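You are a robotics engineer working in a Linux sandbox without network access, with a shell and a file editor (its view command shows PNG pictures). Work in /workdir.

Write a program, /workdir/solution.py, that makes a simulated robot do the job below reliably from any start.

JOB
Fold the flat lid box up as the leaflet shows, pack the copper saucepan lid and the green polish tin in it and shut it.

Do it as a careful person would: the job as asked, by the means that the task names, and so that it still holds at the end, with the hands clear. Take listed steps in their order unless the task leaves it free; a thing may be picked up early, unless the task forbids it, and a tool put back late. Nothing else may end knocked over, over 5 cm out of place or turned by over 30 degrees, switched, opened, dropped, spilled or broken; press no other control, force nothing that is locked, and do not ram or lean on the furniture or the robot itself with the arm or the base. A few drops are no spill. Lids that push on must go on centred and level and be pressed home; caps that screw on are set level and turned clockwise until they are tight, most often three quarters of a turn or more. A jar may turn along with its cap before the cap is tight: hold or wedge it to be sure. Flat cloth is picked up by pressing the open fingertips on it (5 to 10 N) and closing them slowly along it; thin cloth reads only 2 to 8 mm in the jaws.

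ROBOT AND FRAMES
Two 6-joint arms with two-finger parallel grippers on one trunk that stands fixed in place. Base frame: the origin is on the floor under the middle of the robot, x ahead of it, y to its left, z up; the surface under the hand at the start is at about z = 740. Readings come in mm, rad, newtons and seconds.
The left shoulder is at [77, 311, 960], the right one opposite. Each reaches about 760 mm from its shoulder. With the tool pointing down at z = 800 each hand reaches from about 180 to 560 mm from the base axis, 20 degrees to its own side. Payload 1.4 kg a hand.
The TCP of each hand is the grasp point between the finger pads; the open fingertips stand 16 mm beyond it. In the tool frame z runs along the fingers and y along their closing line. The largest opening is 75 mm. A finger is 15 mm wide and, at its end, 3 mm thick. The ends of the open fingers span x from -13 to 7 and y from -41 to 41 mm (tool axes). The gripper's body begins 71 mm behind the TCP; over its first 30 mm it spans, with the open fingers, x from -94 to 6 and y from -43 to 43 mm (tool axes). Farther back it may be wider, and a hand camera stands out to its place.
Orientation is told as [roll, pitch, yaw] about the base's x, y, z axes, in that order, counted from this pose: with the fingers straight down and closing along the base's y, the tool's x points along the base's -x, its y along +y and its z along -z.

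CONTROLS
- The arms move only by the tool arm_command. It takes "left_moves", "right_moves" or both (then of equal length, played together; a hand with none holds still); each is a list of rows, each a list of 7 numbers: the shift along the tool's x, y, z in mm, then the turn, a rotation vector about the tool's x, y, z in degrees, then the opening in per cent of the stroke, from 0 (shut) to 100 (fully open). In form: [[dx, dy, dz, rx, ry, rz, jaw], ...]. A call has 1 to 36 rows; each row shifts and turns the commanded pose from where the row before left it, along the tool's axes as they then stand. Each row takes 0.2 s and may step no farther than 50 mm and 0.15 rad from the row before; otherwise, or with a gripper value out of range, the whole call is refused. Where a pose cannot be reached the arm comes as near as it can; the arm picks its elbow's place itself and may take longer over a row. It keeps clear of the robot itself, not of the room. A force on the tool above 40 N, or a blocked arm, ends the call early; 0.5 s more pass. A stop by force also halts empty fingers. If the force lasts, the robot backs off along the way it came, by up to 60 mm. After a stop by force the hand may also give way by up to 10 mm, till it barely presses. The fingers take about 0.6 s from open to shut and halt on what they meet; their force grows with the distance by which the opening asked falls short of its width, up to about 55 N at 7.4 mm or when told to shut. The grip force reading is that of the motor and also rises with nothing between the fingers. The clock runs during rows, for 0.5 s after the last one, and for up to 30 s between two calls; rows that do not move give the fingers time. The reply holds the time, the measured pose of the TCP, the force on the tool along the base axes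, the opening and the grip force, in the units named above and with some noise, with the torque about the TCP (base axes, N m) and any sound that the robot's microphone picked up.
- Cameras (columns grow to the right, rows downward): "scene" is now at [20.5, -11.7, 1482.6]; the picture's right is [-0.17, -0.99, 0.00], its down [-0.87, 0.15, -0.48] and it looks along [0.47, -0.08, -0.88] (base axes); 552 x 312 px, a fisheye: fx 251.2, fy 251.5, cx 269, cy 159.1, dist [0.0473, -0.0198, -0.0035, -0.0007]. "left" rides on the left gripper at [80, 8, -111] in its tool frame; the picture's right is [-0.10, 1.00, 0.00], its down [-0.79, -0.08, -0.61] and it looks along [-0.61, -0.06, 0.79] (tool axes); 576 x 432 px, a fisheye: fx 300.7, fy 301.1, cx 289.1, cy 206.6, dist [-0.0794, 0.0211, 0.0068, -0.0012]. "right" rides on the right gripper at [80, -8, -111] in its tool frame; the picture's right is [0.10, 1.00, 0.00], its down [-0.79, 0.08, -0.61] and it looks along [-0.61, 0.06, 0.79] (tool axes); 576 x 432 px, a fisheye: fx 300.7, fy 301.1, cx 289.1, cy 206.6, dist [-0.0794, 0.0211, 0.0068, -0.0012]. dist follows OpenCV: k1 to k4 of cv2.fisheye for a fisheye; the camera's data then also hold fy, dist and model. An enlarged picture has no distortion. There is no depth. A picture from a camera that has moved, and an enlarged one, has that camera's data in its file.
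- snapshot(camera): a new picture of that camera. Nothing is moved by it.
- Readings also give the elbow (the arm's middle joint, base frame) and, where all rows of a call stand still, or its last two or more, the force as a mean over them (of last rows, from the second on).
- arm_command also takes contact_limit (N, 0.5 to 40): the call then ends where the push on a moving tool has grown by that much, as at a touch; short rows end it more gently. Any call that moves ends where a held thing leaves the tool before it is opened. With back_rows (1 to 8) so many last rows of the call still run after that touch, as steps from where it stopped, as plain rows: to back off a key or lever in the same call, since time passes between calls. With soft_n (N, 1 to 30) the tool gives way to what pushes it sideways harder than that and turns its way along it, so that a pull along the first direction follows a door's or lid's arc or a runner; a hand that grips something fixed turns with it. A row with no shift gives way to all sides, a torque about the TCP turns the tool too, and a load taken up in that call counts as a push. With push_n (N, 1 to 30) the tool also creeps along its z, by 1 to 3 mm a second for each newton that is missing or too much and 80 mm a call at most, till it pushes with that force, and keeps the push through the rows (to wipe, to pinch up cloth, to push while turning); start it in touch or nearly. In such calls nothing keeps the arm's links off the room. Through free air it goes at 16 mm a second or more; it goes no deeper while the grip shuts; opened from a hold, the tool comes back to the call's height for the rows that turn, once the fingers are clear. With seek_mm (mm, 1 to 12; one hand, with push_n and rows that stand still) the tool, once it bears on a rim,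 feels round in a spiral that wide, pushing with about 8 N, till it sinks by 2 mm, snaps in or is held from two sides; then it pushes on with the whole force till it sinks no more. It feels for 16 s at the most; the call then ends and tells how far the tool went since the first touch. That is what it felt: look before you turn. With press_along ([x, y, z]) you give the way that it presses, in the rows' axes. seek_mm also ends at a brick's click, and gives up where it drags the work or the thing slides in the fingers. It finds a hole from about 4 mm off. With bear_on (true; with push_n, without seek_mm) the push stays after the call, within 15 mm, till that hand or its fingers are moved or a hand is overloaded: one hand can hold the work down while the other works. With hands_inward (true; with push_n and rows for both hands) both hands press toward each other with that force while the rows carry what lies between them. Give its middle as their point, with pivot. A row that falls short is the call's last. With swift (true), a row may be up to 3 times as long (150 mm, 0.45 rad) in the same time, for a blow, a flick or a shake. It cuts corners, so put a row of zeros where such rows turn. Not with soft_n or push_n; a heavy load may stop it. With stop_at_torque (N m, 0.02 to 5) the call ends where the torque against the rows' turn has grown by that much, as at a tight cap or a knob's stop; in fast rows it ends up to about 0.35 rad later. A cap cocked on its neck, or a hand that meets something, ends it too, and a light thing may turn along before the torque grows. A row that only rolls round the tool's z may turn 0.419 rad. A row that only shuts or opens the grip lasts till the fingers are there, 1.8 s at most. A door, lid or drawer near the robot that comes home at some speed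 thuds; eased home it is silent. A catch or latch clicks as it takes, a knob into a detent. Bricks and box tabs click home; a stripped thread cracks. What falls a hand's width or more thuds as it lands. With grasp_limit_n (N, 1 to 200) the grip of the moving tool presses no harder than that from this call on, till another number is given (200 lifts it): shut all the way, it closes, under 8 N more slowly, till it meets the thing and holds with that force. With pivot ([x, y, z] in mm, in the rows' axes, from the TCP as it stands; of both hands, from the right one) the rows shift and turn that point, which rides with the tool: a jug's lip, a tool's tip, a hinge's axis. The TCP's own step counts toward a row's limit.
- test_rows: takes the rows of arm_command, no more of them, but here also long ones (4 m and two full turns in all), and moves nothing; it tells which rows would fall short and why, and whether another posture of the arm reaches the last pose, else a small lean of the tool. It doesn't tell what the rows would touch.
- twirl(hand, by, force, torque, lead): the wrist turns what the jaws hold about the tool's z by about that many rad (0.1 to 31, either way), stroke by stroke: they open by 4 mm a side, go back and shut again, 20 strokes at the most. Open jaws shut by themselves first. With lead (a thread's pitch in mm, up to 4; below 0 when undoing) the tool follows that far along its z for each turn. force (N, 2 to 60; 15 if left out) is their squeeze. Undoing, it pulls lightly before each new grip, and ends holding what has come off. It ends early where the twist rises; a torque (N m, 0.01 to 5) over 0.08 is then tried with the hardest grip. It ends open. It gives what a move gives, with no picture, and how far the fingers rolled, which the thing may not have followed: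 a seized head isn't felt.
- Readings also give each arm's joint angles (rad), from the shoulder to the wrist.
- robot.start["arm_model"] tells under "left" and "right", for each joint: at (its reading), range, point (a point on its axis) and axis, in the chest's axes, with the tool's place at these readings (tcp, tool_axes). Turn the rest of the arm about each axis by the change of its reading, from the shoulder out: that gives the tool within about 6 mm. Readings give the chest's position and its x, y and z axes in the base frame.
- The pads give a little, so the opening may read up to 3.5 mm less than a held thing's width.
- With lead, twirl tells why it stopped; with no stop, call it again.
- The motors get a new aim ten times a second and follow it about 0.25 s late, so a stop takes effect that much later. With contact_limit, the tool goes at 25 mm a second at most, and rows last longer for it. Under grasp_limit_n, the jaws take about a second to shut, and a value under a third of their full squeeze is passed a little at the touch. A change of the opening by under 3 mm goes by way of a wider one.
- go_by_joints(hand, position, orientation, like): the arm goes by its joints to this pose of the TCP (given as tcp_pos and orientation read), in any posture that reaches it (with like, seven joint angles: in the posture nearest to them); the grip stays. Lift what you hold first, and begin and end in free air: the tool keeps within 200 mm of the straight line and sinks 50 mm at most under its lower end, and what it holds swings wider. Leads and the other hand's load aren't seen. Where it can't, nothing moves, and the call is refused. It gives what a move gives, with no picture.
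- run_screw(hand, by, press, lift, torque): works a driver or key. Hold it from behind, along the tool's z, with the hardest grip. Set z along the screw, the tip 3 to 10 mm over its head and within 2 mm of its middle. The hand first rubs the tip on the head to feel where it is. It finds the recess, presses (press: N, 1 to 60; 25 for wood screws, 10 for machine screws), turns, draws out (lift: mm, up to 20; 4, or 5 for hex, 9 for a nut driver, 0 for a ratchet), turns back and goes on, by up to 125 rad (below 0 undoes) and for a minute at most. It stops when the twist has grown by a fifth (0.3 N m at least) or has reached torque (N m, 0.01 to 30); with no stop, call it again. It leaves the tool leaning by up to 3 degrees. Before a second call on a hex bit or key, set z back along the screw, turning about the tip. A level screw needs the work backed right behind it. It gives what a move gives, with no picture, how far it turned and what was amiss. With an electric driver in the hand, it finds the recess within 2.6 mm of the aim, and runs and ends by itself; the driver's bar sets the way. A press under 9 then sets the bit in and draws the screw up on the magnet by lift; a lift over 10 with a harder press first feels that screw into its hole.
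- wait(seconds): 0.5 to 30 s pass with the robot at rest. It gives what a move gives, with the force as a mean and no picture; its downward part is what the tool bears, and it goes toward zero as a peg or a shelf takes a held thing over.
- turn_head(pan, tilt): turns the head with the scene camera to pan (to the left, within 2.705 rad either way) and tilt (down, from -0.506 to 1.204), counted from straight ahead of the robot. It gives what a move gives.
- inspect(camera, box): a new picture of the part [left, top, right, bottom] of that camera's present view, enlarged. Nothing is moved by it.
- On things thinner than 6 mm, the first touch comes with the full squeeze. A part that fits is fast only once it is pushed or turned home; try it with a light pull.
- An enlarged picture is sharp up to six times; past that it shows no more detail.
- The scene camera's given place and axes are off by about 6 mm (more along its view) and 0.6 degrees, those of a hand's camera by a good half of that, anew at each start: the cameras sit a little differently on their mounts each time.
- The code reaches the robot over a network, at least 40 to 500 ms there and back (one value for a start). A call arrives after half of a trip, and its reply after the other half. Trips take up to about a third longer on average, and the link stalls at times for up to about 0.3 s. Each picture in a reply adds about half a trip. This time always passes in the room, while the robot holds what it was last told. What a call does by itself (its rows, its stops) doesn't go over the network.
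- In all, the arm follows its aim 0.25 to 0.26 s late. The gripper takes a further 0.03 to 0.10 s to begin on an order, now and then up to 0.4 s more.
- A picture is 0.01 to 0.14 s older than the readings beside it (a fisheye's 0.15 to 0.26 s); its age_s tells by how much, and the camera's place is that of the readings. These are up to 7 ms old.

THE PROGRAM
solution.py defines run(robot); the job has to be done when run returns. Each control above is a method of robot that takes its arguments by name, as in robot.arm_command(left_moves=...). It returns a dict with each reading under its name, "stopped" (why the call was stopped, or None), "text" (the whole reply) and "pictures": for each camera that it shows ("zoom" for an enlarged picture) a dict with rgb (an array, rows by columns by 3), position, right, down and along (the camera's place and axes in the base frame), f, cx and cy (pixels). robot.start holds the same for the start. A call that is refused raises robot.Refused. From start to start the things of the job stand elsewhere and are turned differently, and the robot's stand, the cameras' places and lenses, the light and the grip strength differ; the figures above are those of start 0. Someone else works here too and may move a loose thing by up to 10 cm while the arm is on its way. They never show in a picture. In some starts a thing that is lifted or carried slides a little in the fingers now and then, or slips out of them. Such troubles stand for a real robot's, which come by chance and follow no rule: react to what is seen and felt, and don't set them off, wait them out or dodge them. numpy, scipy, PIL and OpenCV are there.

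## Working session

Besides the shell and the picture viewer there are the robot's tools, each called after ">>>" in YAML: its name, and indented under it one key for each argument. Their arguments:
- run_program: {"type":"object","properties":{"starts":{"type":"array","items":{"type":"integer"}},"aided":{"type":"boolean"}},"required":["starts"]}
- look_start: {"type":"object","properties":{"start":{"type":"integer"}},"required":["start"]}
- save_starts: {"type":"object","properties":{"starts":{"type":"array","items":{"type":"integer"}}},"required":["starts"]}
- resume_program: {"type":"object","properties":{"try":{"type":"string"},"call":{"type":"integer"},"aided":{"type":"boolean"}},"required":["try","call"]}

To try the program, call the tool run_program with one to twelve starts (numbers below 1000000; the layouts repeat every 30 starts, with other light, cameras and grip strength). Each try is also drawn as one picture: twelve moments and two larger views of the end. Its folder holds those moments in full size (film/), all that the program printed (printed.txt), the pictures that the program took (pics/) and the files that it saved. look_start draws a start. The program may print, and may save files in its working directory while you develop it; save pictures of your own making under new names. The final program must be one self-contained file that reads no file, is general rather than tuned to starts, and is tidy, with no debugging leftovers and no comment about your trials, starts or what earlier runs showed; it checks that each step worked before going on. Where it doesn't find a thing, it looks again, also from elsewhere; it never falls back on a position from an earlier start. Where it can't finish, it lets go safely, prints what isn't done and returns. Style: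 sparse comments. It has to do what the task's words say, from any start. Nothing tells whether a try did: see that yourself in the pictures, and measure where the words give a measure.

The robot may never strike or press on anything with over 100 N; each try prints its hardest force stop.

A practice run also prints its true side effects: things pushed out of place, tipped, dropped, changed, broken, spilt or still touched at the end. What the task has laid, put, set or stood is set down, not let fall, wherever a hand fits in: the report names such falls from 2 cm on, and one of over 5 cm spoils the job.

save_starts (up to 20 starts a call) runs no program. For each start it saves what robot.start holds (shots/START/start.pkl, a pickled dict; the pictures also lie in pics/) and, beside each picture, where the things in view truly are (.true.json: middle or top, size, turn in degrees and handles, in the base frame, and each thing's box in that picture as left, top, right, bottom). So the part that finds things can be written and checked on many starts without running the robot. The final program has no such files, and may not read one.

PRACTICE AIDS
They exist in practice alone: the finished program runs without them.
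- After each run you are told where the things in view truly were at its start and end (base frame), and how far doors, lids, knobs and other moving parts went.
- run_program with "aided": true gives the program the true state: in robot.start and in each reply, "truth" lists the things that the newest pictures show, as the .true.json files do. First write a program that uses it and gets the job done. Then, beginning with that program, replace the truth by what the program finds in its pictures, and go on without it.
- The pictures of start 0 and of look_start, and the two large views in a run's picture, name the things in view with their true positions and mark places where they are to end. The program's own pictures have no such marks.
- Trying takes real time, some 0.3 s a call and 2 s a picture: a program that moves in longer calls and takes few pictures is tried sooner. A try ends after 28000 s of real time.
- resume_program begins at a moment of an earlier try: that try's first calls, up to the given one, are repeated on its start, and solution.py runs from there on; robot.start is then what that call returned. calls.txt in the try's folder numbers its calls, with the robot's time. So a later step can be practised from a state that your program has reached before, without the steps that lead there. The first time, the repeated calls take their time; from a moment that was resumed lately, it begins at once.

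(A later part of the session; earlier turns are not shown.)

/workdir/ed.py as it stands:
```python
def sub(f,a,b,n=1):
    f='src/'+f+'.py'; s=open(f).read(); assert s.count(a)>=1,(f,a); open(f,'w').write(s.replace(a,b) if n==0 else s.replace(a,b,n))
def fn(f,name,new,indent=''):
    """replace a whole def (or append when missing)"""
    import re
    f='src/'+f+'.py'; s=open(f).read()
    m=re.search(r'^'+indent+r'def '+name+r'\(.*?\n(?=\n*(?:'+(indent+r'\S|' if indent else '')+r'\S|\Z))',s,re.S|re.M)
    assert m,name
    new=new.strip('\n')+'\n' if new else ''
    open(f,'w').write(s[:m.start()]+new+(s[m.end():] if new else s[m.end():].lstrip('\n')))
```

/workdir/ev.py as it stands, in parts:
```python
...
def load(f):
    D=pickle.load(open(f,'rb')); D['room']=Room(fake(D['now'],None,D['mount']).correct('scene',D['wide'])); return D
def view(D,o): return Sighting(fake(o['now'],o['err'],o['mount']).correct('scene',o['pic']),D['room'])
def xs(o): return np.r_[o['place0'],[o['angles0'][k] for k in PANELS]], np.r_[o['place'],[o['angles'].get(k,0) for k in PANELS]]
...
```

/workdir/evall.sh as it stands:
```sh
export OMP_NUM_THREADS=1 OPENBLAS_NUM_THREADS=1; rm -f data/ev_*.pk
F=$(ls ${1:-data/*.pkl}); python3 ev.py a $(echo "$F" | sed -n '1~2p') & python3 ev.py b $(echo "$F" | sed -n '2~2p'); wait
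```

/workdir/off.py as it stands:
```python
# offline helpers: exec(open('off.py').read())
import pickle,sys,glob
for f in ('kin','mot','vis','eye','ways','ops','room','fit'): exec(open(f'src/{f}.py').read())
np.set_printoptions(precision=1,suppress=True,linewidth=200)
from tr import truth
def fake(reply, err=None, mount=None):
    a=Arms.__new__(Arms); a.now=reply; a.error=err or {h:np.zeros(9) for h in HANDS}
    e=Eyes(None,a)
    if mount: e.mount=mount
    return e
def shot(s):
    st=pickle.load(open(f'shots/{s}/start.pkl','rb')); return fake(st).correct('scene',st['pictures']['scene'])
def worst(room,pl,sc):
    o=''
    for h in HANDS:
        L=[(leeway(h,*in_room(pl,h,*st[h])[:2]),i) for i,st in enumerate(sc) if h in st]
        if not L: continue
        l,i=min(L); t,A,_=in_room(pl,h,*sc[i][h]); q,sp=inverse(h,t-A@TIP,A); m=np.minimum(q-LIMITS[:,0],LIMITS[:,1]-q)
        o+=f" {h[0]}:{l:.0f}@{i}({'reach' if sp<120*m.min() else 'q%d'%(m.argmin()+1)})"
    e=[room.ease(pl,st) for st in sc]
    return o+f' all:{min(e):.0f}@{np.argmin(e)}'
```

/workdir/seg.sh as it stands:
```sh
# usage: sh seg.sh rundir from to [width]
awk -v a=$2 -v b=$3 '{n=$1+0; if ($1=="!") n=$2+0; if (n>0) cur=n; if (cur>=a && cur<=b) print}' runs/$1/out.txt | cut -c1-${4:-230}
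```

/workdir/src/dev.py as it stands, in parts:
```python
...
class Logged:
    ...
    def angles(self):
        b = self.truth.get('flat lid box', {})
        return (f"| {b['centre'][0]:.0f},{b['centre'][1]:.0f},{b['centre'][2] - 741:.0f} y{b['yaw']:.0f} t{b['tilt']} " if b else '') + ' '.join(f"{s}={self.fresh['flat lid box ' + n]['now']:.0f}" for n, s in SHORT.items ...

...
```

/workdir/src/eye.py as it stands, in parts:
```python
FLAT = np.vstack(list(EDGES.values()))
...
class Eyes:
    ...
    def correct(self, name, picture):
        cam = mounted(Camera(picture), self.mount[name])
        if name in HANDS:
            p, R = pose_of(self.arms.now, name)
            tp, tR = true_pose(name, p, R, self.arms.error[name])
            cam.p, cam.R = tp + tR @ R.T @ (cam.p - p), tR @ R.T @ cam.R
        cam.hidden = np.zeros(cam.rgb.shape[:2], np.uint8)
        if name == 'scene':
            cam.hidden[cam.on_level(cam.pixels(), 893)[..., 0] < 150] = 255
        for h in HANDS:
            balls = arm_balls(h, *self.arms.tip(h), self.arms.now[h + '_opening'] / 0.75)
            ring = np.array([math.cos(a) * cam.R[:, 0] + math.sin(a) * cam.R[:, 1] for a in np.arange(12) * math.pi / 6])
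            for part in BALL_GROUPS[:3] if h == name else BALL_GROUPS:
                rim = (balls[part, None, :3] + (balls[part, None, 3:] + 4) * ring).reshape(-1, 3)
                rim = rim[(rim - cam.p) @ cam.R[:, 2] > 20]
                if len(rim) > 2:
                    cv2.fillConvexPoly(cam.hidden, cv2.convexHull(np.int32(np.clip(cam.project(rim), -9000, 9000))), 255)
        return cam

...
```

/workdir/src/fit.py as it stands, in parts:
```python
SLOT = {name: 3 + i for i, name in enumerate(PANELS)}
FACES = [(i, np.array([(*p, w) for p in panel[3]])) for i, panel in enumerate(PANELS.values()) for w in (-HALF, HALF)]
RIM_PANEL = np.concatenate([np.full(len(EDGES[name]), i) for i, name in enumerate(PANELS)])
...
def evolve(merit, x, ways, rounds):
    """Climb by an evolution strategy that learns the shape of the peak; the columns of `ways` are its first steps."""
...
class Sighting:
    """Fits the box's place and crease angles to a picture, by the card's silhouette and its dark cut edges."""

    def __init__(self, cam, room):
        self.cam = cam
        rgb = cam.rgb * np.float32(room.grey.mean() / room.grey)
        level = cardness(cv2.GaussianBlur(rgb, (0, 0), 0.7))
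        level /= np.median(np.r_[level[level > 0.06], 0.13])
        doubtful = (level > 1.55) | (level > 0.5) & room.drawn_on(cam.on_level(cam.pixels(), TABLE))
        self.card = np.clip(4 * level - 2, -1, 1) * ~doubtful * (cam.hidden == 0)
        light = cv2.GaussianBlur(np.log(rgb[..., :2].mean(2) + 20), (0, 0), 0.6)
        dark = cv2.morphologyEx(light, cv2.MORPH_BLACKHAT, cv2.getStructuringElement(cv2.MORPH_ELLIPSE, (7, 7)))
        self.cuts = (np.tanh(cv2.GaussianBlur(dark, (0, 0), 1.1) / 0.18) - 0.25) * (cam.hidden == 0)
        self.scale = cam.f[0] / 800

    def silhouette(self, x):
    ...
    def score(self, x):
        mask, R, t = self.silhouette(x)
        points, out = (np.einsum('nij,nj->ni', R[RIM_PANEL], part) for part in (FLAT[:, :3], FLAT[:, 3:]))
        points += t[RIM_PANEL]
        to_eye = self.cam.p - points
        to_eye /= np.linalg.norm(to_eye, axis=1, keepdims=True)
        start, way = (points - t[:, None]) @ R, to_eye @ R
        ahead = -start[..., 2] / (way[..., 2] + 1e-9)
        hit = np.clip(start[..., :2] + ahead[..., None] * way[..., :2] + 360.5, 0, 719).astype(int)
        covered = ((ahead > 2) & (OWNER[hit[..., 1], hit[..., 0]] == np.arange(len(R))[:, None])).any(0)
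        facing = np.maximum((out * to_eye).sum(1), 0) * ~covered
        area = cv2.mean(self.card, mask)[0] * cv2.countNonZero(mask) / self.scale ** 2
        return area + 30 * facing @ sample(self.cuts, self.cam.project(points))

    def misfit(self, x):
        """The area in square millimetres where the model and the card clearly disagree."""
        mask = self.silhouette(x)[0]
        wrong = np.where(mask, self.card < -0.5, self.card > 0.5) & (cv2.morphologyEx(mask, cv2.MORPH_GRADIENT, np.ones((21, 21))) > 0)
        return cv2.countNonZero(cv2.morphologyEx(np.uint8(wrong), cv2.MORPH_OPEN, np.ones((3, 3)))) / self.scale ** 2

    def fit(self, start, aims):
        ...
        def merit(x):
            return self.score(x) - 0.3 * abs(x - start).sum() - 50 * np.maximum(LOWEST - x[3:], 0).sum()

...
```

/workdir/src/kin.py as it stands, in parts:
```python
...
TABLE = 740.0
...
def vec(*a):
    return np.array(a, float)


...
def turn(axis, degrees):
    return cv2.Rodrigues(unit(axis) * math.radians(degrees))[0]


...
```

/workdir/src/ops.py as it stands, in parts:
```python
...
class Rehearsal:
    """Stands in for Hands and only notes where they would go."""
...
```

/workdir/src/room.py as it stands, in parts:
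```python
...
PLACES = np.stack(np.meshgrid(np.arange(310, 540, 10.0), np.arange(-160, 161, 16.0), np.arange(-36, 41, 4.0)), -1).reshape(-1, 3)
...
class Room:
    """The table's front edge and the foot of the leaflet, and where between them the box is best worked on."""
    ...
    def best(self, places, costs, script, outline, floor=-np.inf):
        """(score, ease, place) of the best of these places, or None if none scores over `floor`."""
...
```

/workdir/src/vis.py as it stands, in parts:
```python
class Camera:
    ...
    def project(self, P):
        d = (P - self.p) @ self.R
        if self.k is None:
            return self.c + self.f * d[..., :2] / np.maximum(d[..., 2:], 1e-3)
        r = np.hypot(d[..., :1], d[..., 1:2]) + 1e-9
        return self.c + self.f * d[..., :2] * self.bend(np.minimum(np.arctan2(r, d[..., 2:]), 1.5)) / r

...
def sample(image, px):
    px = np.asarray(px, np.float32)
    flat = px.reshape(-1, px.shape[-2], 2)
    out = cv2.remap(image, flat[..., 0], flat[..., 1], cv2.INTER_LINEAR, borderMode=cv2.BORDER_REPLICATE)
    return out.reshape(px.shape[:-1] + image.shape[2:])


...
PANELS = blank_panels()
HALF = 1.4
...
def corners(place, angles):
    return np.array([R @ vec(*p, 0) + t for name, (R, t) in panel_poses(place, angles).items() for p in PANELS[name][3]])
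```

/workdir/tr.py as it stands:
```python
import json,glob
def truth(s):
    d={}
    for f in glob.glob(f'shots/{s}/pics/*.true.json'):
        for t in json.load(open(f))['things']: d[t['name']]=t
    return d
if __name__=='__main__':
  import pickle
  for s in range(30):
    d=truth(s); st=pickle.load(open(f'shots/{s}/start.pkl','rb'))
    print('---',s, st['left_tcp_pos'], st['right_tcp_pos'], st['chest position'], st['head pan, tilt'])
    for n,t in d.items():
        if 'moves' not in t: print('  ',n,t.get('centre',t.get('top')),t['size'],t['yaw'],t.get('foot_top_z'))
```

View /workdir/pics/a.png

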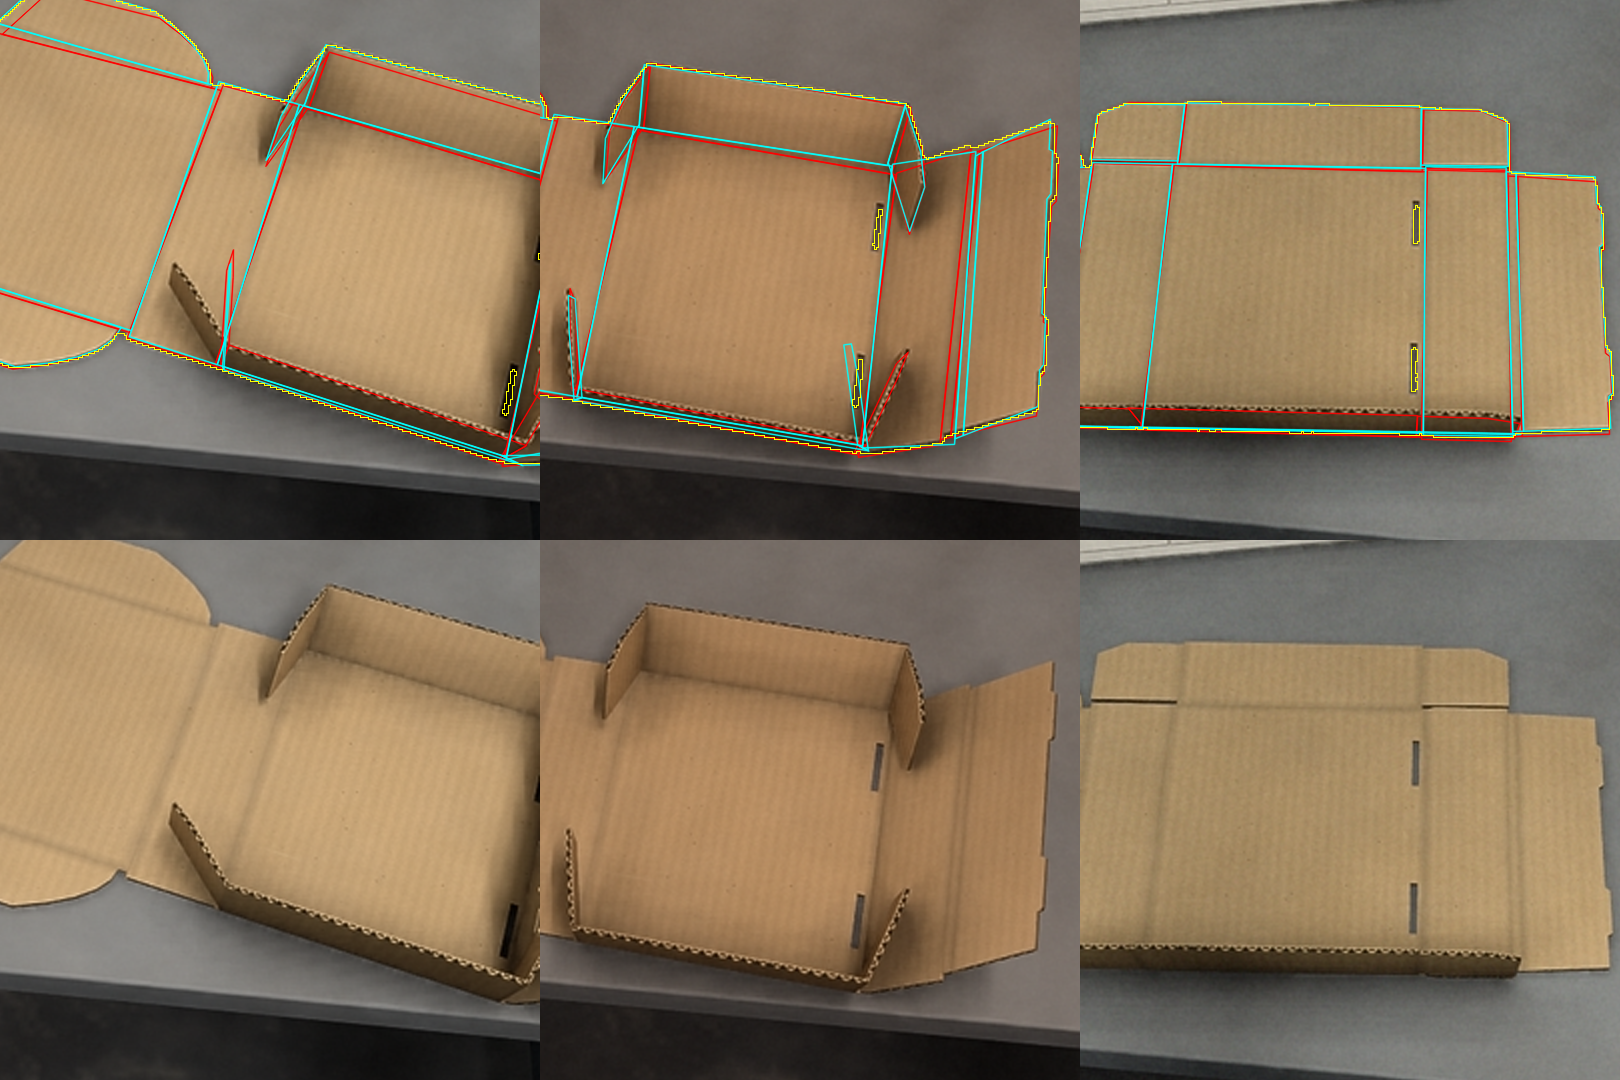

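```bash
cd /workdir && python3 - <<'E'
from ed import *
sub('fit',"""        self.cuts = (np.tanh(cv2.GaussianBlur(dark, (0, 0), 1.1) / 0.18) - 0.25) * (cam.hidden == 0)
""","""        gy, gx = np.gradient(light)
        xx, xy, yy = (cv2.GaussianBlur(g, (0, 0), 1.5) for g in (gx * gx, gx * gy, gy * gy))
        dots = np.sqrt(abs((xx + yy) / 2 - np.hypot((xx - yy) / 2, xy)))
        grain = np.median(np.r_[dots[self.card > 0], 0.005])
        marks = np.tanh(np.dstack([cv2.GaussianBlur(dark, (0, 0), 1.1) / 0.18, np.maximum(dots - grain, 0) / 0.05]))
        self.cuts = np.float32((marks * cv2.dilate(np.uint8(level > 0.5), np.ones((5, 5)))[..., None] - 0.25) * (cam.hidden == 0)[..., None])
""")
sub('fit',"""        return area + 30 * facing @ sample(self.cuts, self.cam.project(points))
""","""        dark, dots = sample(self.cuts, self.cam.project(points)).T
        return area + facing @ (18 * dark + FLAT[:, 3] ** 2 * (45 * dots - 10 * dark))
""")
sub('fit',"by the card's silhouette and its dark cut edges","by the card's silhouette and its cut edges, which are dark or dotted")
E
cat > t.py <<'E'
__name__='x'; exec(open('ev.py').read())
T=[]
for n,i in (('054_start20',26),('057_start50',24),('054_start13',28),('057_start39',50),('054_start15',32),('057_start33',30)):
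    D=load(f'data/{n}.pkl'); v=view(D,D['obs'][i]); T.append(np.uint8(np.clip(v.cuts[100:460,:,1]+0.25,0,1)*255))
cv2.imwrite('pics/a.png',np.vstack([np.hstack(T[:3]),np.hstack(T[3:])]))
E
python3 t.py; M=1 sh evall.sh; python3 evs.py 7 | sed -E 's/inner\?? [0-9]+\/17[89] //' | grep -v "] mis [0-9] \|eye" | cut -c1-250
```

```text
182 place mean [1.19 0.31 0.13] p50/95 [1.12 0.57 0.24 2.62 1.41 0.84] time 1.6 2.4 misfit [  0.  37. 430. 799.]
front:-0.0/9.4 top:1.2/25.0 inner:1.0/69.6 back:-0.6/2.7 lid:0.0/3.6 flap:-0.4/13.9 side+:1.9/3.1 front ear+:0.3/25.4 back ear+:-0.5/1.7 wing+:1.7/2.2 side-:-1.1/3.1 front ear-:1.4/7.1 back ear-:-0.2/1.5 wing-:0.1/2.7 
054_start13 5 sides0 [0.6 0.8 0.4]  mis 749 gain 617
054_start13 26 front_wall0 [2.  1.3 0.1] front? 32/39 inner 16/3 mis 0 gain 925
054_start13 28 inner_wall0 [1.7 1.  0.1] front ear+? 99/80 front ear-? 114/78 mis 0 gain 850
054_start2 20 front_wall0 [ 3.  -0.2  0.3] front 27/41 inner 28/5 mis 22 gain 732
054_start21 17 front_wall0 [ 2.3 -0.2 -0.2] front? 33/43 inner 20/3 mis 37 gain 1149
054_start21 51 shut0 [ 0.2  0.2 -0.6] flap? 69/88 mis 111 gain 74
057_start33 30 front_wall0 [ 2.9 -0.1  0.1] front? 33/41 inner? 19/5 mis 27 gain 1173
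057_start43 31 front_wall0 [2.6 1.8 0. ] front? 33/42 inner 22/6 mis 18 gain 1255
057_start43 68 shut0 [ 0.4  1.2 -0.2] flap? 73/88 mis 15 gain 403
057_start50 24 front_wall0 [0.9 0.8 0.6] inner -6/4 mis 13 gain 1069
057_start50 28 inner_wall0 [2.2 0.9 0.9] side-? 75/85 mis 0 gain 3568
058_start48 3 front_wall0 [ 2.7 -1.2  0.7] front? 26/35 inner 66/46 mis 126 gain 708
058_start48 7 front_wall1 [ 2.5 -1.4  0.5] front? 27/37 inner 65/45 mis 139 gain 588
058_start48 11 front_wall2 [ 3.6 -1.3  0.6] front? 29/37 inner 63/45 mis 89 gain 1319
060_start48 7 front_wall1 [ 2.1 -0.9  0.6] inner 54/44 mis 12 gain 936
054_start15 30 front_wall0 [ 2.  -1.   0.2] front 34/42 inner 17/3 mis 13 gain 850
054_start20 22 front_wall0 [3.1 0.9 0.8] front? 33/43 inner 22/3 mis 61 gain 1150
054_start20 24 inner_wall0 [1.6 1.4 0.8] inner 28/97 front ear+ 60/79 front ear- -3/77 mis 61 gain 2716
057_start39 22 front_wall0 [2.6 0.2 0.8] inner 18/4 mis 13 gain 1289
057_start39 55 shut0 [0.4 1.  0.7] flap? 75/88 mis 23 gain 45
057_start48 23 front_wall0 [3.6 0.1 0.9] front? 31/41 inner? 21/3 mis 71 gain 1217
057_start48 27 inner_wall0 [ 2.  -1.2 -0. ] front ear-? 85/77 mis 0 gain 1057
059_start13 3 front_wall0 [ 1.5  0.4 -0. ] front ear+? 99/80 front ear-? 110/82 mis 0 gain 795
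059_start13 7 front_wall1 [ 1.7  0.5 -0.1] front? 4/12 inner? 187/174 mis 0 gain 766
059_start13 9 front_wall2 [ 1.5 -0.3 -0.2] inner? 116/106 front ear+? 103/94 mis 14 gain 934
```

View /workdir/pics/a.png

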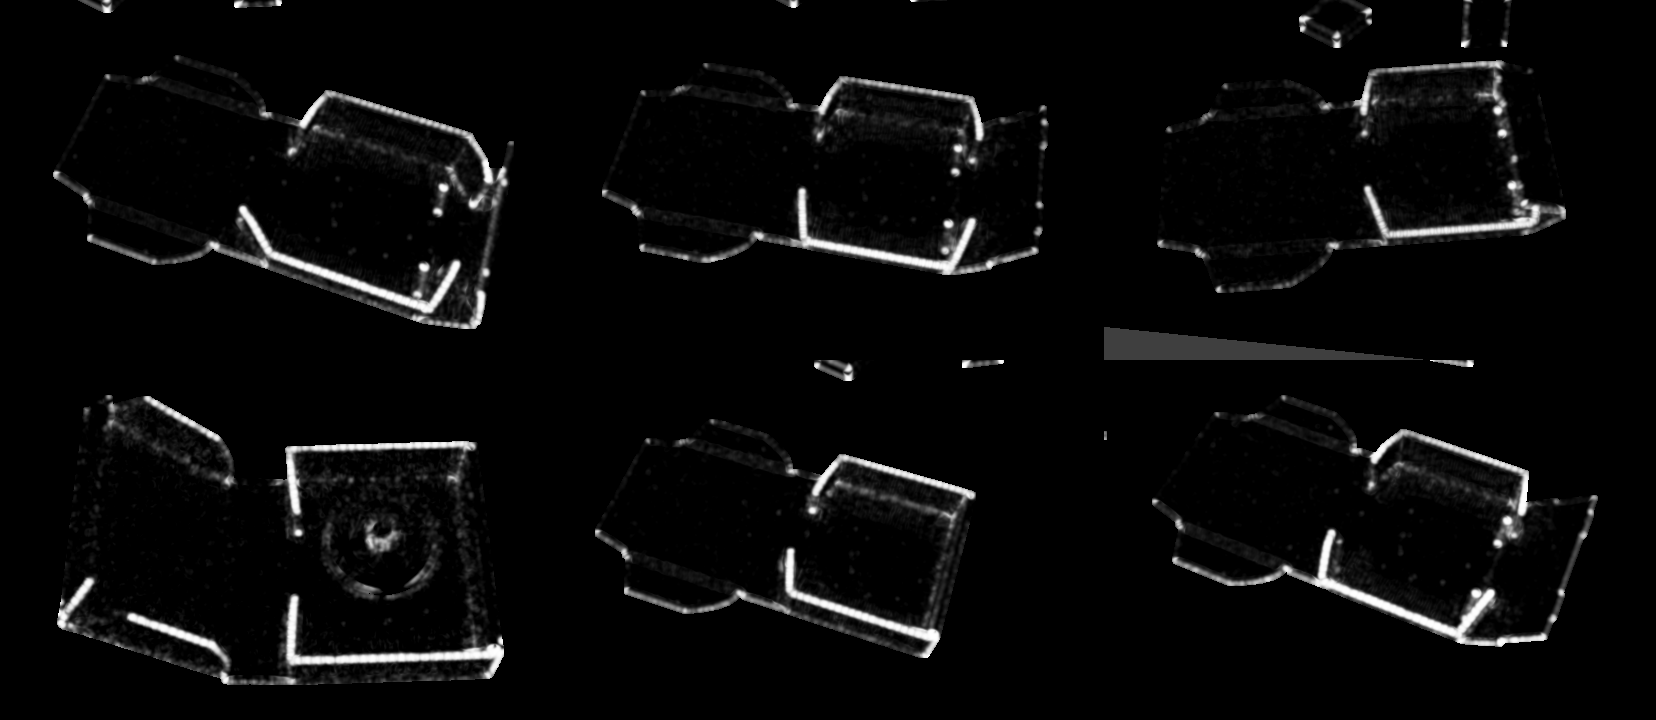

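```bash
cd /workdir && cat > t.py <<'E'
import sys; part=int(sys.argv[1])
__name__='x'; exec(open('ev.py').read())
C=[]
for n in ('054_start21','057_start43','057_start39','054_start13','057_start48','054_start2'):
    D=load(f'data/{n}.pkl')
    for o in D['obs']:
        if o['mark'] in ('front_wall0','flap0','back_ears0','right_eye0','inner_wall0'): C.append((o['mark'],view(D,o),xs(o)[1]))
pp=panel_poses
def variant(ws,hw):
    global FACES,panel_poses
    FACES=[(i, np.array([(*p, w) for p in panel[3]])) for i, panel in enumerate(PANELS.values()) for w in ws]
    def panel_poses(place, angles):
        poses = {}
        for name, (parent, crease, away, _) in PANELS.items():
            R, t = poses.get(parent) or (turn(Z, place[2]), vec(*place[:2], TABLE + HALF))
            S, crease = turn((away[1], -away[0], 0), angles.get(name, 0)), vec(*crease, hw)
            poses[name] = R @ S, t + R @ (crease - S @ crease)
        return poses
for ws,hw in [((-1.4,1.4),0),((-1.4,1.4),1.4),((-1.4,1.4),-1.4),((0,1.4),0),((-0.7,0.7),0),((0,1.4),1.4)][part::2]:
    variant(ws,hw); res={}
    for m,v,xt in C:
        x=evolve(v.score,xt,np.eye(18)[:,:3]*[1.5,1.5,0.5],14); res.setdefault(m,[]).append([v.score(x)/100,*(x-xt)[:2]])
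    print(ws,hw,{m:np.mean(r,0).round(1).tolist() for m,r in res.items()})
E
export OMP_NUM_THREADS=1; python3 t.py 0 & python3 t.py 1; wait
```

```text
(-1.4, 1.4) 0 {'right_eye0': [1214.6, 0.7, 0.3], 'back_ears0': [1119.6, 0.8, -0.0], 'front_wall0': [1035.4, 1.0, 0.8], 'inner_wall0': [877.3, 0.8, 0.3], 'flap0': [686.8, 0.6, 0.8]}
(-1.4, 1.4) -1.4 {'right_eye0': [1214.6, 0.7, 0.3], 'back_ears0': [1118.6, 1.0, -0.1], 'front_wall0': [1035.9, 1.1, 0.4], 'inner_wall0': [876.6, 1.3, -0.1], 'flap0': [682.2, 1.2, 1.0]}
(-0.7, 0.7) 0 {'right_eye0': [1215.9, 0.7, 0.3], 'back_ears0': [1122.8, 0.6, 0.0], 'front_wall0': [1038.8, 0.8, 0.8], 'inner_wall0': [879.7, 0.7, 0.1], 'flap0': [688.7, 0.8, 0.7]}
(-1.4, 1.4) 1.4 {'right_eye0': [1214.6, 0.7, 0.3], 'back_ears0': [1112.6, 0.8, 0.1], 'front_wall0': [1026.3, 0.9, 1.0], 'inner_wall0': [868.8, 0.3, 0.5], 'flap0': [671.6, 0.3, 0.1]}
(0, 1.4) 0 {'right_eye0': [1215.0, 0.4, 0.1], 'back_ears0': [1122.6, 0.5, -0.0], 'front_wall0': [1039.5, 0.6, 0.7], 'inner_wall0': [880.0, 0.6, -0.2], 'flap0': [688.1, 0.5, 0.9]}
(0, 1.4) 1.4 {'right_eye0': [1215.0, 0.4, 0.1], 'back_ears0': [1118.1, 0.3, 0.1], 'front_wall0': [1033.7, 0.5, 0.9], 'inner_wall0': [876.5, 0.2, 0.3], 'flap0': [683.0, 0.0, 0.2]}
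```

```bash
cd /workdir && grep -h "packed?" runs/05[47]*/out.txt | cut -c1-100; grep -hE "^(polish tin|saucepan lid|grip)" runs/05[47]*/out.txt | cut -c1-100; sh seg.sh 057_start39 372 420 200 | grep -E "close_lid|tuck|MARK|plan" | cut -c1-200
```

```text
packed? None [353.0, 476.0, 755.0] 0
packed? [392.1 -16.1] [391.0, -14.0, 758.0] 0
packed? None [504.0, -385.0, 749.0] 0
packed? [308.3 -38.8] [304.0, -36.0, 752.0] 0
packed? None [724.0, 340.0, 755.0] 0
packed? [414.7   1.7] [415.0, 4.0, 758.0] 0
packed? None [497.0, -406.0, 749.0] 0
packed? [331.1 -20.8] [329.0, -18.0, 752.0] 0
packed? None [334.0, 479.0, 755.0] 0
packed? [370.7 -27.5] [372.0, -25.0, 758.0] 0
packed? None [259.0, -358.0, 749.0] 0
packed? [292.3 -51.8] [291.0, -48.0, 752.0] 0
saucepan lid [331.4 397. ] [328.9 399.1] [329.0, 412.0, 755.0]
grip 26.6 [325.6 398.5 756.4] [-2.0, -1.0, 2.3]
polish tin [ 545.3 -455.3] [ 544.2 -459.2] [554.0, -455.0, 749.0]
grip 45.9 [ 541.9 -460.5  743.3] [7.8, -3.2, 3.5]
polish tin [ 504.5 -452. ] [ 501.7 -456. ] [511.0, -453.0, 749.0]
grip 45.9 [ 499.1 -454.6  745.5] [1.1, 0.1, 0.0]
polish tin [ 504.5 -452. ] [ 501.  -455.9] [512.0, -452.0, 749.0]
grip 45.9 [ 497.7 -455.   743.2] [2.9, 0.0, 0.6]
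polish tin [ 506.6 -454.1] [ 504.4 -458. ] [514.0, -453.0, 749.0]
grip 45.9 [ 502.9 -457.2  743.6] [-4.0, 1.1, 3.1]
polish tin [ 503.9 -452.9] [ 500.4 -457.1] [510.0, -454.0, 749.0]
grip 45.6 [ 499.3 -457.6  745.8] [8.5, -3.6, 1.3]
polish tin [ 419. -443.] [ 414.8 -449. ] [411.0, -450.0, 749.0]
grip 45.8 [ 412.  -449.   744.2] [-5.2, 1.6, 1.5]
polish tin [ 425.  -441.5] [ 422.9 -446.6] [387.0, -430.0, 749.0]
grip 0.0 [ 419.2 -445.8  744.4] [-0.2, 1.2, 0.9]
polish tin [ 352.8 -400.1] [ 348.4 -406.6] [345.0, -407.0, 749.0]
grip 45.8 [ 344.7 -406.8  743.5] [-3.2, 1.7, 3.1]
polish tin [ 509.8 -273. ] [ 504.5 -275. ] [505.0, -271.0, 749.0]
grip 46.0 [ 501.  -275.4  743.9] [-0.6, 0.1, 2.9]
polish tin [ 506. -425.] [ 503.8 -425. ] [505.0, -421.0, 749.0]
grip 45.8 [ 501.2 -426.6  743.6] [-1.5, 0.1, 0.9]
polish tin [ 506.  -446.8] [ 503.5 -446.8] [504.0, -443.0, 749.0]
grip 45.8 [ 500.3 -445.4  743.2] [8.1, -3.0, 1.1]
polish tin [ 508.4 -446.9] [ 503.1 -449.6] [505.0, -444.0, 749.0]
grip 45.9 [ 500.7 -449.5  744.6] [-4.3, 2.1, 2.0]
polish tin [ 515.2 -229.6] [ 511.2 -231.5] [512.0, -229.0, 749.0]
grip 45.7 [ 509.4 -231.8  743.9] [0.8, 0.0, 3.1]
saucepan lid [354.7 475.7] [353.3 476.2] [353.0, 476.0, 755.0]
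grip 26.6 [350.7 473.3 755.7] [-4.0, -2.7, 0.5]
polish tin [ 505.4 -387.8] [ 501.5 -390.8] [504.0, -385.0, 749.0]
grip 45.8 [ 497.1 -391.2  741.8] [-0.6, 1.0, 1.1]
polish tin [ 283.4 -387.7] [ 280.6 -391.2] [282.0, -383.0, 749.0]
grip 45.7 [ 277.2 -391.6  743.4] [4.3, -0.6, 1.5]
polish tin [ 388.1 -329.6] [ 384.6 -331.3] [393.0, -323.0, 749.0]
grip 45.8 [ 380.4 -331.3  743.7] [-4.1, 0.5, 2.0]
polish tin [ 602.7 -289.5] [ 602.8 -287.8] [601.0, -287.0, 749.0]
grip 45.8 [ 604.2 -289.7  743.1] [-7.9, -0.1, 1.4]
saucepan lid [720.  340.6] [716.8 337.8] [724.0, 340.0, 755.0]
grip 26.7 [720.2 337.7 756.2] [3.4, 0.8, 2.2]
saucepan lid [444.  437.3] [441.5 438.8] [447.0, 439.0, 755.0]
grip 26.7 [438.5 438.1 756.4] [-1.4, -1.9, 0.8]
polish tin [ 500.8 -407.8] [ 497.8 -411.5] [497.0, -406.0, 749.0]
grip 45.9 [ 494.7 -411.4  743. ] [1.9, -0.9, 0.9]
saucepan lid [322.8 409. ] [321.5 413. ] [329.0, 412.0, 755.0]
grip 26.7 [319.1 412.9 755.9] [-1.1, -0.2, 2.2]
saucepan lid [326.5 476.3] [325.5 481.5] [334.0, 479.0, 755.0]
grip 26.7 [323.2 480.1 756.8] [-0.3, -0.5, 0.5]
polish tin [ 263.  -363.5] [ 257.6 -364.7] [259.0, -358.0, 749.0]
grip 45.9 [ 253.4 -365.5  743.7] [1.7, -0.9, 3.6]
polish tin [ 434.  -164.8] [ 430.4 -163.5] [436.0, -167.0, 749.0]
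grip 45.9 [ 427.1 -164.5  743.6] [-0.5, -1.0, 3.2]
polish tin [ 443.2 -243.7] [ 437.8 -243.6] [444.0, -247.0, 749.0]
grip 45.9 [ 434.5 -244.8  742.9] [1.0, -0.5, 1.7]
polish tin [ 452.6 -374.2] [ 447.1 -376.2] [453.0, -377.0, 749.0]
grip 45.9 [ 443.2 -376.5  743.7] [-1.4, 1.0, 3.1]
polish tin [ 502.7 -271.9] [ 498.8 -273.8] [505.0, -271.0, 749.0]
grip 45.8 [ 495.7 -274.3  742.4] [0.1, 0.6, 0.5]
polish tin [ 282.  -387.7] [ 278.5 -390.9] [282.0, -383.0, 749.0]
grip 45.7 [ 275.5 -390.8  743.3] [0.6, 0.8, 1.8]
== MARK saucepan_lid0 call 377 time 738.2 | 385,-1,0 y7 t0 BW=6 LID=43 W-=90 W+=89 FL=78
plan [382.6  -2.8   6.9] -> [382.6  -2.8   6.9] 18 None
== MARK polish_tin0 call 393 time 763.2 | 385,-1,0 y7 t0 BW=6 LID=43 W-=90 W+=89 FL=78
plan [382.6  -2.8   6.9] -> [382.6  -2.8   6.9] 18 None
395 close_lid l at [-2 280.7 125.9] o0.0 g39 err [-2 -1 1] F [0 1 1] r at [ 1.3 -121.4 98 ] o0.0 g36 err [1 -1 -2] F [-7 1 0]  | FL=78
397 close_lid l at [ 0.3 198.7 30.9] o0.0 g38 err [0 -3 2] F [-1 2 3] r at [ 0.8 -121 39.3] o0.0 g36 err [1 -1 -2] F [-0 0 3]  | BE-=94
398 close_lid l at [-0.5 149.4 15.4] o0.0 g38 err [-1 -2 1] F [-1 1 1] r at [ 0.1 -92.9 37.5] o0.0 g36 err [0 -1 -4] F [0 -0 -2]  | S-=89 BW=12 LID=47
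399 close_lid l at [-1.7 126.6 43.7] o25.2 g0 err [2 2 -5] F [-0 4 -5] r at [-0.8 -88.1 38.5] o0.0 g36 err [1 -5 -7] F [4 -5 -2]  | 386,-3,0 BW=51 LID=58
400 close_lid l at [-2.3 87.5 48.9] o54.9 g0 err [-0 -2 1] F [0 2 2] r at [-0.6 -88.4 38.9] o0.0 g36 err [1 -6 -8] F [-0 -3 -2]  | 386,-2,0 BE+=97 BW=86 LID=65 W-=89 FL=78
401 close_lid l at [0.2 72 52.8] o75.0 g0 err [-1 -1 2] F [-3 2 2] r at [-1.7 -88.5 39.6] o0.0 g36 err [1 -3 -4] F [4 -2 -2]  | y8 S+=89 BE-=92 BE+=92 BW=85 LID=69
402 close_lid r at [-0.4 -51.4 141.6] o75.0 g0 err [1 -0 -1] F [-8 -3 -2]  | S-=89 BE-=91 BE+=91
404 close_lid r at [ 1.2 -68 106.3] o75.0 g0 err [1 0 1] F [1 1 2]  | FE-=90 BE-=90 BW=86 LID=71
405 close_lid l at [ 0.3 139.5 75.3] o75.0 g0 err [0 -1 2] F [-5 3 1]  |
406 tuck_flap l at [-0.5 131.6 30.1] o75.0 g0 err [-0 -1 1] F [-5 3 1]  | BE-=89 LID=72
407 tuck_flap l at [-0.4 129.7 30.4] o74.9 g0 err [-1 1 1] F [-4 2 2] r at [ 1 -34.5 91.8] o75.0 g0 err [1 -5 -1] F [-7 -4 1]  | 386,-1,0 FL=92
408 tuck_flap l at [-0.8 129.3 30.6] o74.8 g0 err [-2 5 -0] F [3 3 0] r at [ 1 -21.2 88.9] o75.0 g0 err [1 -9 -1] F [-6 -5 2] gap50 | 386,-2,0 FL=112
409 tuck_flap r at [ 1.2 -23.1 76 ] o75.0 g0 err [1 -8 -3] F [7 2 -1] gap56 | LID=78 FL=115
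410 tuck_flap r at [ 1.2 -24.1 69.9] o75.0 g0 err [1 -7 -2] F [1 -0 1] gap58 | BW=87 LID=80
411 tuck_flap l at [-1.4 133.8 29.7] o75.0 g0 err [1 -2 1] F [-1 0 0] r at [ 2.9 -53.9 74.9] o75.0 g0 err [1 4 -1] F [6 4 -1]  | 386,-5,0 y7 BE-=90 BW=88 LID=81 FL=94
412 tuck_flap l at [-4 138.3 28.9] o75.0 g0 err [-1 -2 0] F [3 -2 -2] r at [ 2.5 -74.4 68.5] o75.0 g0 err [1 4 -0] F [-6 -3 2]  | 387,-7,0 BE-=92 BW=89 LID=88 FL=92
413 tuck_flap r at [ 2.9 -77.5 59.8] o75.0 g0 err [0 3 0] F [-3 -1 3]  | S-=90 S+=90 BE-=93 BW=90 LID=92 FL=89
414 tuck_flap l at [-3.3 152.6 107.6] o75.0 g0 err [-0 -1 -1] F [-2 1 -3] r at [ 1.4 -78.7 141.4] o75.0 g0 err [0 -0 -3] F [1 -1 -3]  | BW=88 FL=88
== MARK shut0 call 416 time 801.9 | 387,-7,0 y7 t0 
== MARK end call 416 time 801.9 | 387,-7,0 y7 t0 
```

```bash
cd /workdir && python3 - <<'E'
from ed import *
sub('fit',"for w in (-HALF, HALF)","for w in (0, HALF)")
sub('fit',"""            return self.score(x) - 0.3 * abs(x - start).sum() - 50""","""            surprise = np.minimum(np.minimum(abs(x - start), abs(x - hoped)), 25)
            return self.score(x) - 4 * surprise.sum() - 50""")
E
cat > t.py <<'E'
__name__='x'; exec(open('ev.py').read())
R=sum((pickle.load(open(f,'rb')) for f in glob.glob('data/ev_*.pk')),[]); T=[]
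for n,i in (('054_start13',4),('057_start33',25),('054_start21',37)):
    D=load(f'data/{n}.pkl'); o=D['obs'][i]; v=view(D,o); x=v.fit(xs(o)[1],{}); print(v.misfit(x), o['n'])
    mask=v.silhouette(x)[0]; im=v.cam.rgb.copy(); im[(mask>0)&(v.card<-0.5)]=(255,0,0); im[(mask==0)&(v.card>0.5)]=(0,255,255); im[v.cam.hidden>0,2]=120; T.append(im)
cv2.imwrite('pics/a.png',np.hstack(T)[...,::-1])
E
python3 t.py
```

```text
1044.7255383389208 48
694.5321799948384 198
0.0 295
```

View /workdir/pics/a.png

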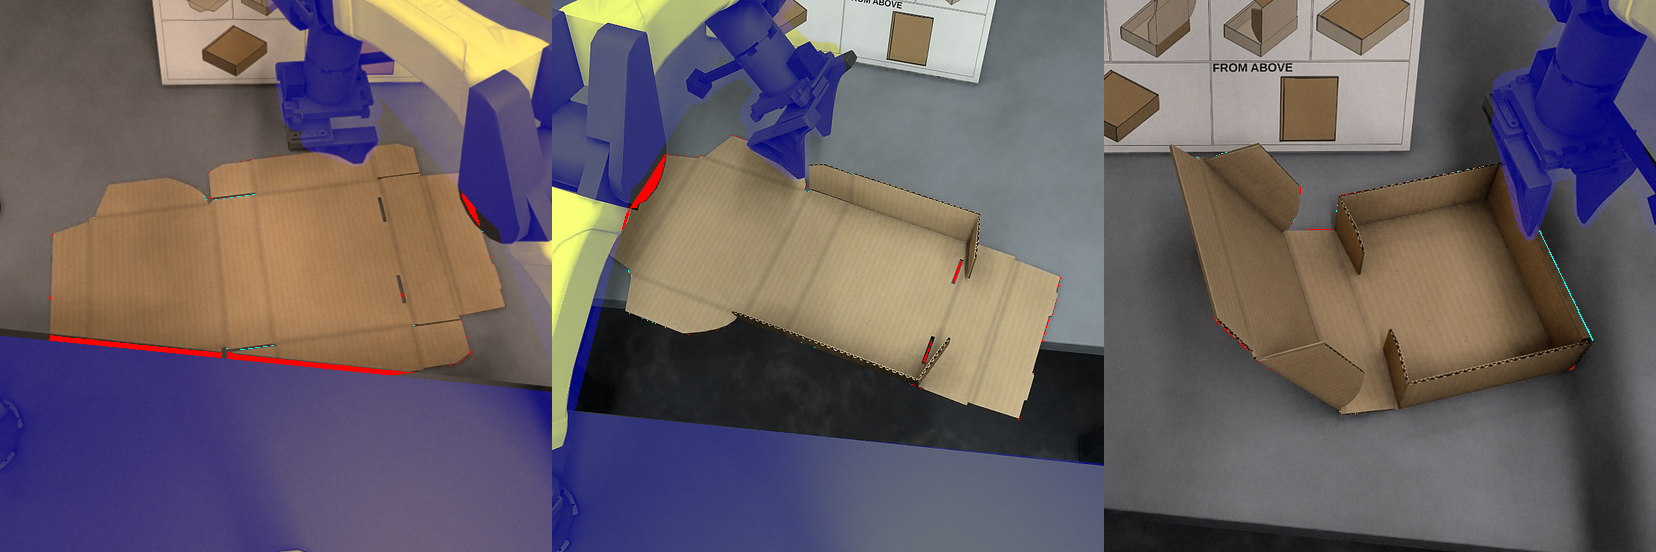

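```bash
cd /workdir && python3 - <<'E'
from ed import *
sub('eye',"[..., 0] < 150]","[..., 0] < 162]")
sub('eye',"(balls[part, None, 3:] + 4) * ring","(1.25 * balls[part, None, 3:] + 4) * ring")
E
cat feas.py | head -30; for r in 054_start21 057_start43 057_start39; do sed -n '/>> lid 0/,/MARK flap0/p' runs/$r/out.txt | grep -E "MARK|plan" | cut -c1-130; done
```

```text
exec(open('off.py').read())
import time
from functools import partial as P
S={'side+':77,'side-':77}; Ea={**S,**{f'{a} ear{b}':75 for a in('front','back') for b in '+-'}}; Fr={**Ea,'front':90,'top':90,'inner':90}; Li={**Fr,'back':22,'lid':50}; Wi={**Li,'wing+':90,'wing-':90}
OPS=[(f'side{s}{h[0]}',P(fold_side,s=s,hand=h,flat=True,roll=12,lean=4,yaw=90),{}) for s in (1,-1) for h in HANDS]+[('earsF',P(fold_ears,t=-1,sides=(1,-1)),S),('earsB',P(fold_ears,t=1,sides=(1,-1)),S),('raise',raise_front,Ea),('roll',roll_front,Ea),('lock',P(lock_front,again=True),Fr),('crease',P(crease_back_ears,sides=(1,-1)),Fr),('lid',P(raise_lid,back=0,lid=0),Fr),('wing+',P(fold_wing,s=1,back=22,lid=50,angle=0),Li),('wing-',P(fold_wing,s=-1,back=22,lid=50,angle=0),Li),('flap',P(fold_flap,back=20,lid=50,angle=0),Wi),('close',P(close_lid,back=10,lid=50),{**Wi,'back':7})]
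for s in map(int,sys.argv[1:]):
    room=Room(shot(s)); print('start',s,room.edge)
    for n,op,ang in OPS:
        t=time.time(); sc=Rehearsal(op).script
        d=PLACES-vec(410,0,0); r=room.best(PLACES,0.02*np.hypot(d[:,0],d[:,1])+0.08*abs(d[:,2]),sc,corners(vec(0,0,0),ang),-30)
        if not r: print(n,None); continue
        e=[room.ease(r[2],st) for st in sc]
        print(n,len(sc),round(r[1]),r[2],'worst',int(np.argmin(e)),round(min(e)),'t',round(time.time()-t,1))
plan [416.6   8.   -3.7] -> [416.6   8.   -3.7] 18 None
== MARK lid0 call 251 time 464.9 | 419,7,0 y-4 t0 BW=19 LID=43
plan [418.6   5.   -3.7] -> [400. -48.  24.] 18 []
plan [402.6 -50.   23.3] -> [402.6 -50.   23.3] 17 None
== MARK wing+0 call 272 time 513.9 | 404,-50,0 y23 t0 FE-=90 BW=18 LID=44 W+=90 FL=-9
plan [403.6 -52.   23.3] -> [ 470. -144.   20.] 18 []
plan [ 473.6 -144.    20.3] -> [ 473.6 -144.    20.3] 18 None
== MARK wing-0 call 293 time 567.8 | 473,-143,0 y20 t0 S-=89 FE-=90 FW=90 WT=83 IW=96
plan [ 472.6 -145.    20.3] -> [460. -96. -12.] 18 []
plan [458.6 -99.  -11.7] -> [458.6 -99.  -11.7] 17 None
== MARK flap0 call 313 time 612.9 | 460,-98,0 y-12 t0 FE-=90 FW=90 WT=84 IW=96
plan [426.5 -44.    9.5] -> [426.5 -44.    9.5] 18 None
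== MARK lid0 call 341 time 678.9 | 432,-45,0 y8 t0 BW=14 LID=43
plan [428.5 -48.    8.5] -> [428.5 -48.    8.5] 15 None
== MARK lid1 call 355 time 713.2 | 432,-47,0 y8 t0 FE-=90 BW=16 LID=45
plan [428.5 -50.    8.5] -> [428.5 -50.    8.5] 14 None
== MARK lid2 call 369 time 748.0 | 433,-45,0 y8 t0 BW=17 LID=46
plan [429.5 -48.    8.5] -> [430. -64.  24.] 18 []
plan [431.5 -65.   23.5] -> [431.5 -65.   23.5] 18 None
== MARK wing+0 call 390 time 800.4 | 437,-63,0 y23 t0 FE-=90 FL=-8
plan [433.5 -66.   23.5] -> [ 480. -160.   20.] 18 []
plan [ 479.5 -160.    19.5] -> [ 479.5 -160.    19.5] 18 None
== MARK wing-0 call 411 time 857.8 | 483,-159,0 y19 t0 S-=89 FE-=90 FW=90 WT=83 IW=96
plan [ 479.5 -162.    19.5] -> [420. -64. -12.] 18 []
plan [423.5 -72.  -12.5] -> [423.5 -72.  -12.5] 18 None
== MARK flap0 call 431 time 906.8 | 428,-71,0 y-14 t0 FE-=90 FW=90 WT=83 W-=90
plan [458.6 -76.8  -5.1] -> [410. -48.  -4.] 18 []
plan [411.6 -49.8  -5.1] -> [411.6 -49.8  -5.1] 17 None
== MARK lid0 call 285 time 533.1 | 418,-49,0 y-6 t0 
plan [415.6 -50.8  -6.1] -> [400. -80.  20.] 18 []
plan [401.6 -79.8  18.9] -> [401.6 -79.8  18.9] 15 None
== MARK wing+0 call 306 time 582.5 | 405,-78,0 y19 t0 FE-=90 WT=78 FL=-9
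plan [402.6 -79.8  18.9] -> [ 470. -144.   20.] 18 []
plan [ 470.6 -144.8   18.9] -> [ 470.6 -144.8   18.9] 16 None
== MARK wing-0 call 327 time 635.7 | 474,-142,0 y19 t0 S-=89 FE-=90 FW=90 WT=78 IW=101
plan [ 471.6 -143.8   18.9] -> [ 500. -128.  -12.] 18 []
plan [ 500.6 -127.8  -12.1] -> [ 500.6 -127.8  -12.1] 18 None
== MARK flap0 call 347 time 680.6 | 505,-128,0 y-13 t0 FE-=90 FW=90 WT=78 IW=101
```

```bash
cd /workdir && cat > t.py <<'E'
exec(open('off.py').read())
from functools import partial as P
S={'side+':90,'side-':90}; Ea={**S,**{f'{a} ear{b}':90 for a in('front','back') for b in '+-'}}; Fr={**Ea,'front':90,'top':90,'inner':90}
for s in map(int,sys.argv[1:]):
    room=Room(shot(s))
    for b,l in ((12,38),(14,41),(16,44),(19,47)):
        o=f'{s} edge {room.edge} sum {b+l}:'
        for op in (P(fold_wing,s=1,back=b,lid=l,angle=0),P(fold_wing,s=-1,back=b,lid=l,angle=0),P(fold_flap,back=b,lid=l,angle=-8)):
            sc=Rehearsal(op).script
            d=PLACES-vec(410,0,0); r=room.best(PLACES,0.02*np.hypot(d[:,0],d[:,1])+0.08*abs(d[:,2]),sc,corners(vec(0,0,0),{**Fr,'back':b,'lid':l}),-30)
            o+=f' {round(r[1])} {r[2]}' if r else ' None'
        print(o)
E
export OMP_NUM_THREADS=1; python3 t.py 2 13 & python3 t.py 16 27; wait
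```

```text
16 edge 230.0 sum 50: 18 [410. -16.  32.] -1 [ 480. -160.   20.] 18 [410.   0.  -8.]
16 edge 230.0 sum 55: 18 [400.   0.  32.] 9 [ 490. -160.   20.] 18 [410.   0.  -8.]
16 edge 230.0 sum 60: 18 [410.   0.  32.] 18 [ 480. -160.   20.] 18 [410.   0.  -8.]
16 edge 230.0 sum 66: 18 [410. -16.  28.] 18 [ 460. -112.   20.] 18 [410.   0.  -8.]
27 edge 274.0 sum 50: 18 [410. -16.  32.] -1 [ 480. -160.   20.] 18 [410.   0.  -8.]
27 edge 274.0 sum 55: 18 [400.   0.  32.] 9 [ 490. -160.   20.] 18 [410.   0.  -8.]
27 edge 274.0 sum 60: 18 [410.   0.  32.] 18 [ 480. -160.   20.] 18 [410.   0.  -8.]
27 edge 274.0 sum 66: 18 [410. -16.  28.] 18 [ 460. -112.   20.] 18 [410.   0.  -8.]
2 edge 290.0 sum 50: 18 [410. -16.  32.] -1 [ 480. -160.   20.] 18 [410.   0.  -8.]
2 edge 290.0 sum 55: 18 [400.   0.  32.] 9 [ 490. -160.   20.] 18 [410.   0.  -8.]
2 edge 290.0 sum 60: 18 [410.   0.  32.] 18 [ 480. -160.   20.] 18 [410.   0.  -8.]
2 edge 290.0 sum 66: 18 [410. -16.  28.] 18 [ 460. -112.   20.] 18 [410.   0.  -8.]
13 edge 214.0 sum 50: 18 [410. -16.  32.] -1 [ 480. -160.   20.] 18 [410.   0.  -8.]
13 edge 214.0 sum 55: 18 [400.   0.  32.] 9 [ 490. -160.   20.] 18 [410.   0.  -8.]
13 edge 214.0 sum 60: 18 [410.   0.  32.] 18 [ 480. -160.   20.] 18 [410.   0.  -8.]
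13 edge 214.0 sum 66: 18 [410. -16.  28.] 18 [ 460. -112.   20.] 18 [410.   0.  -8.]
```

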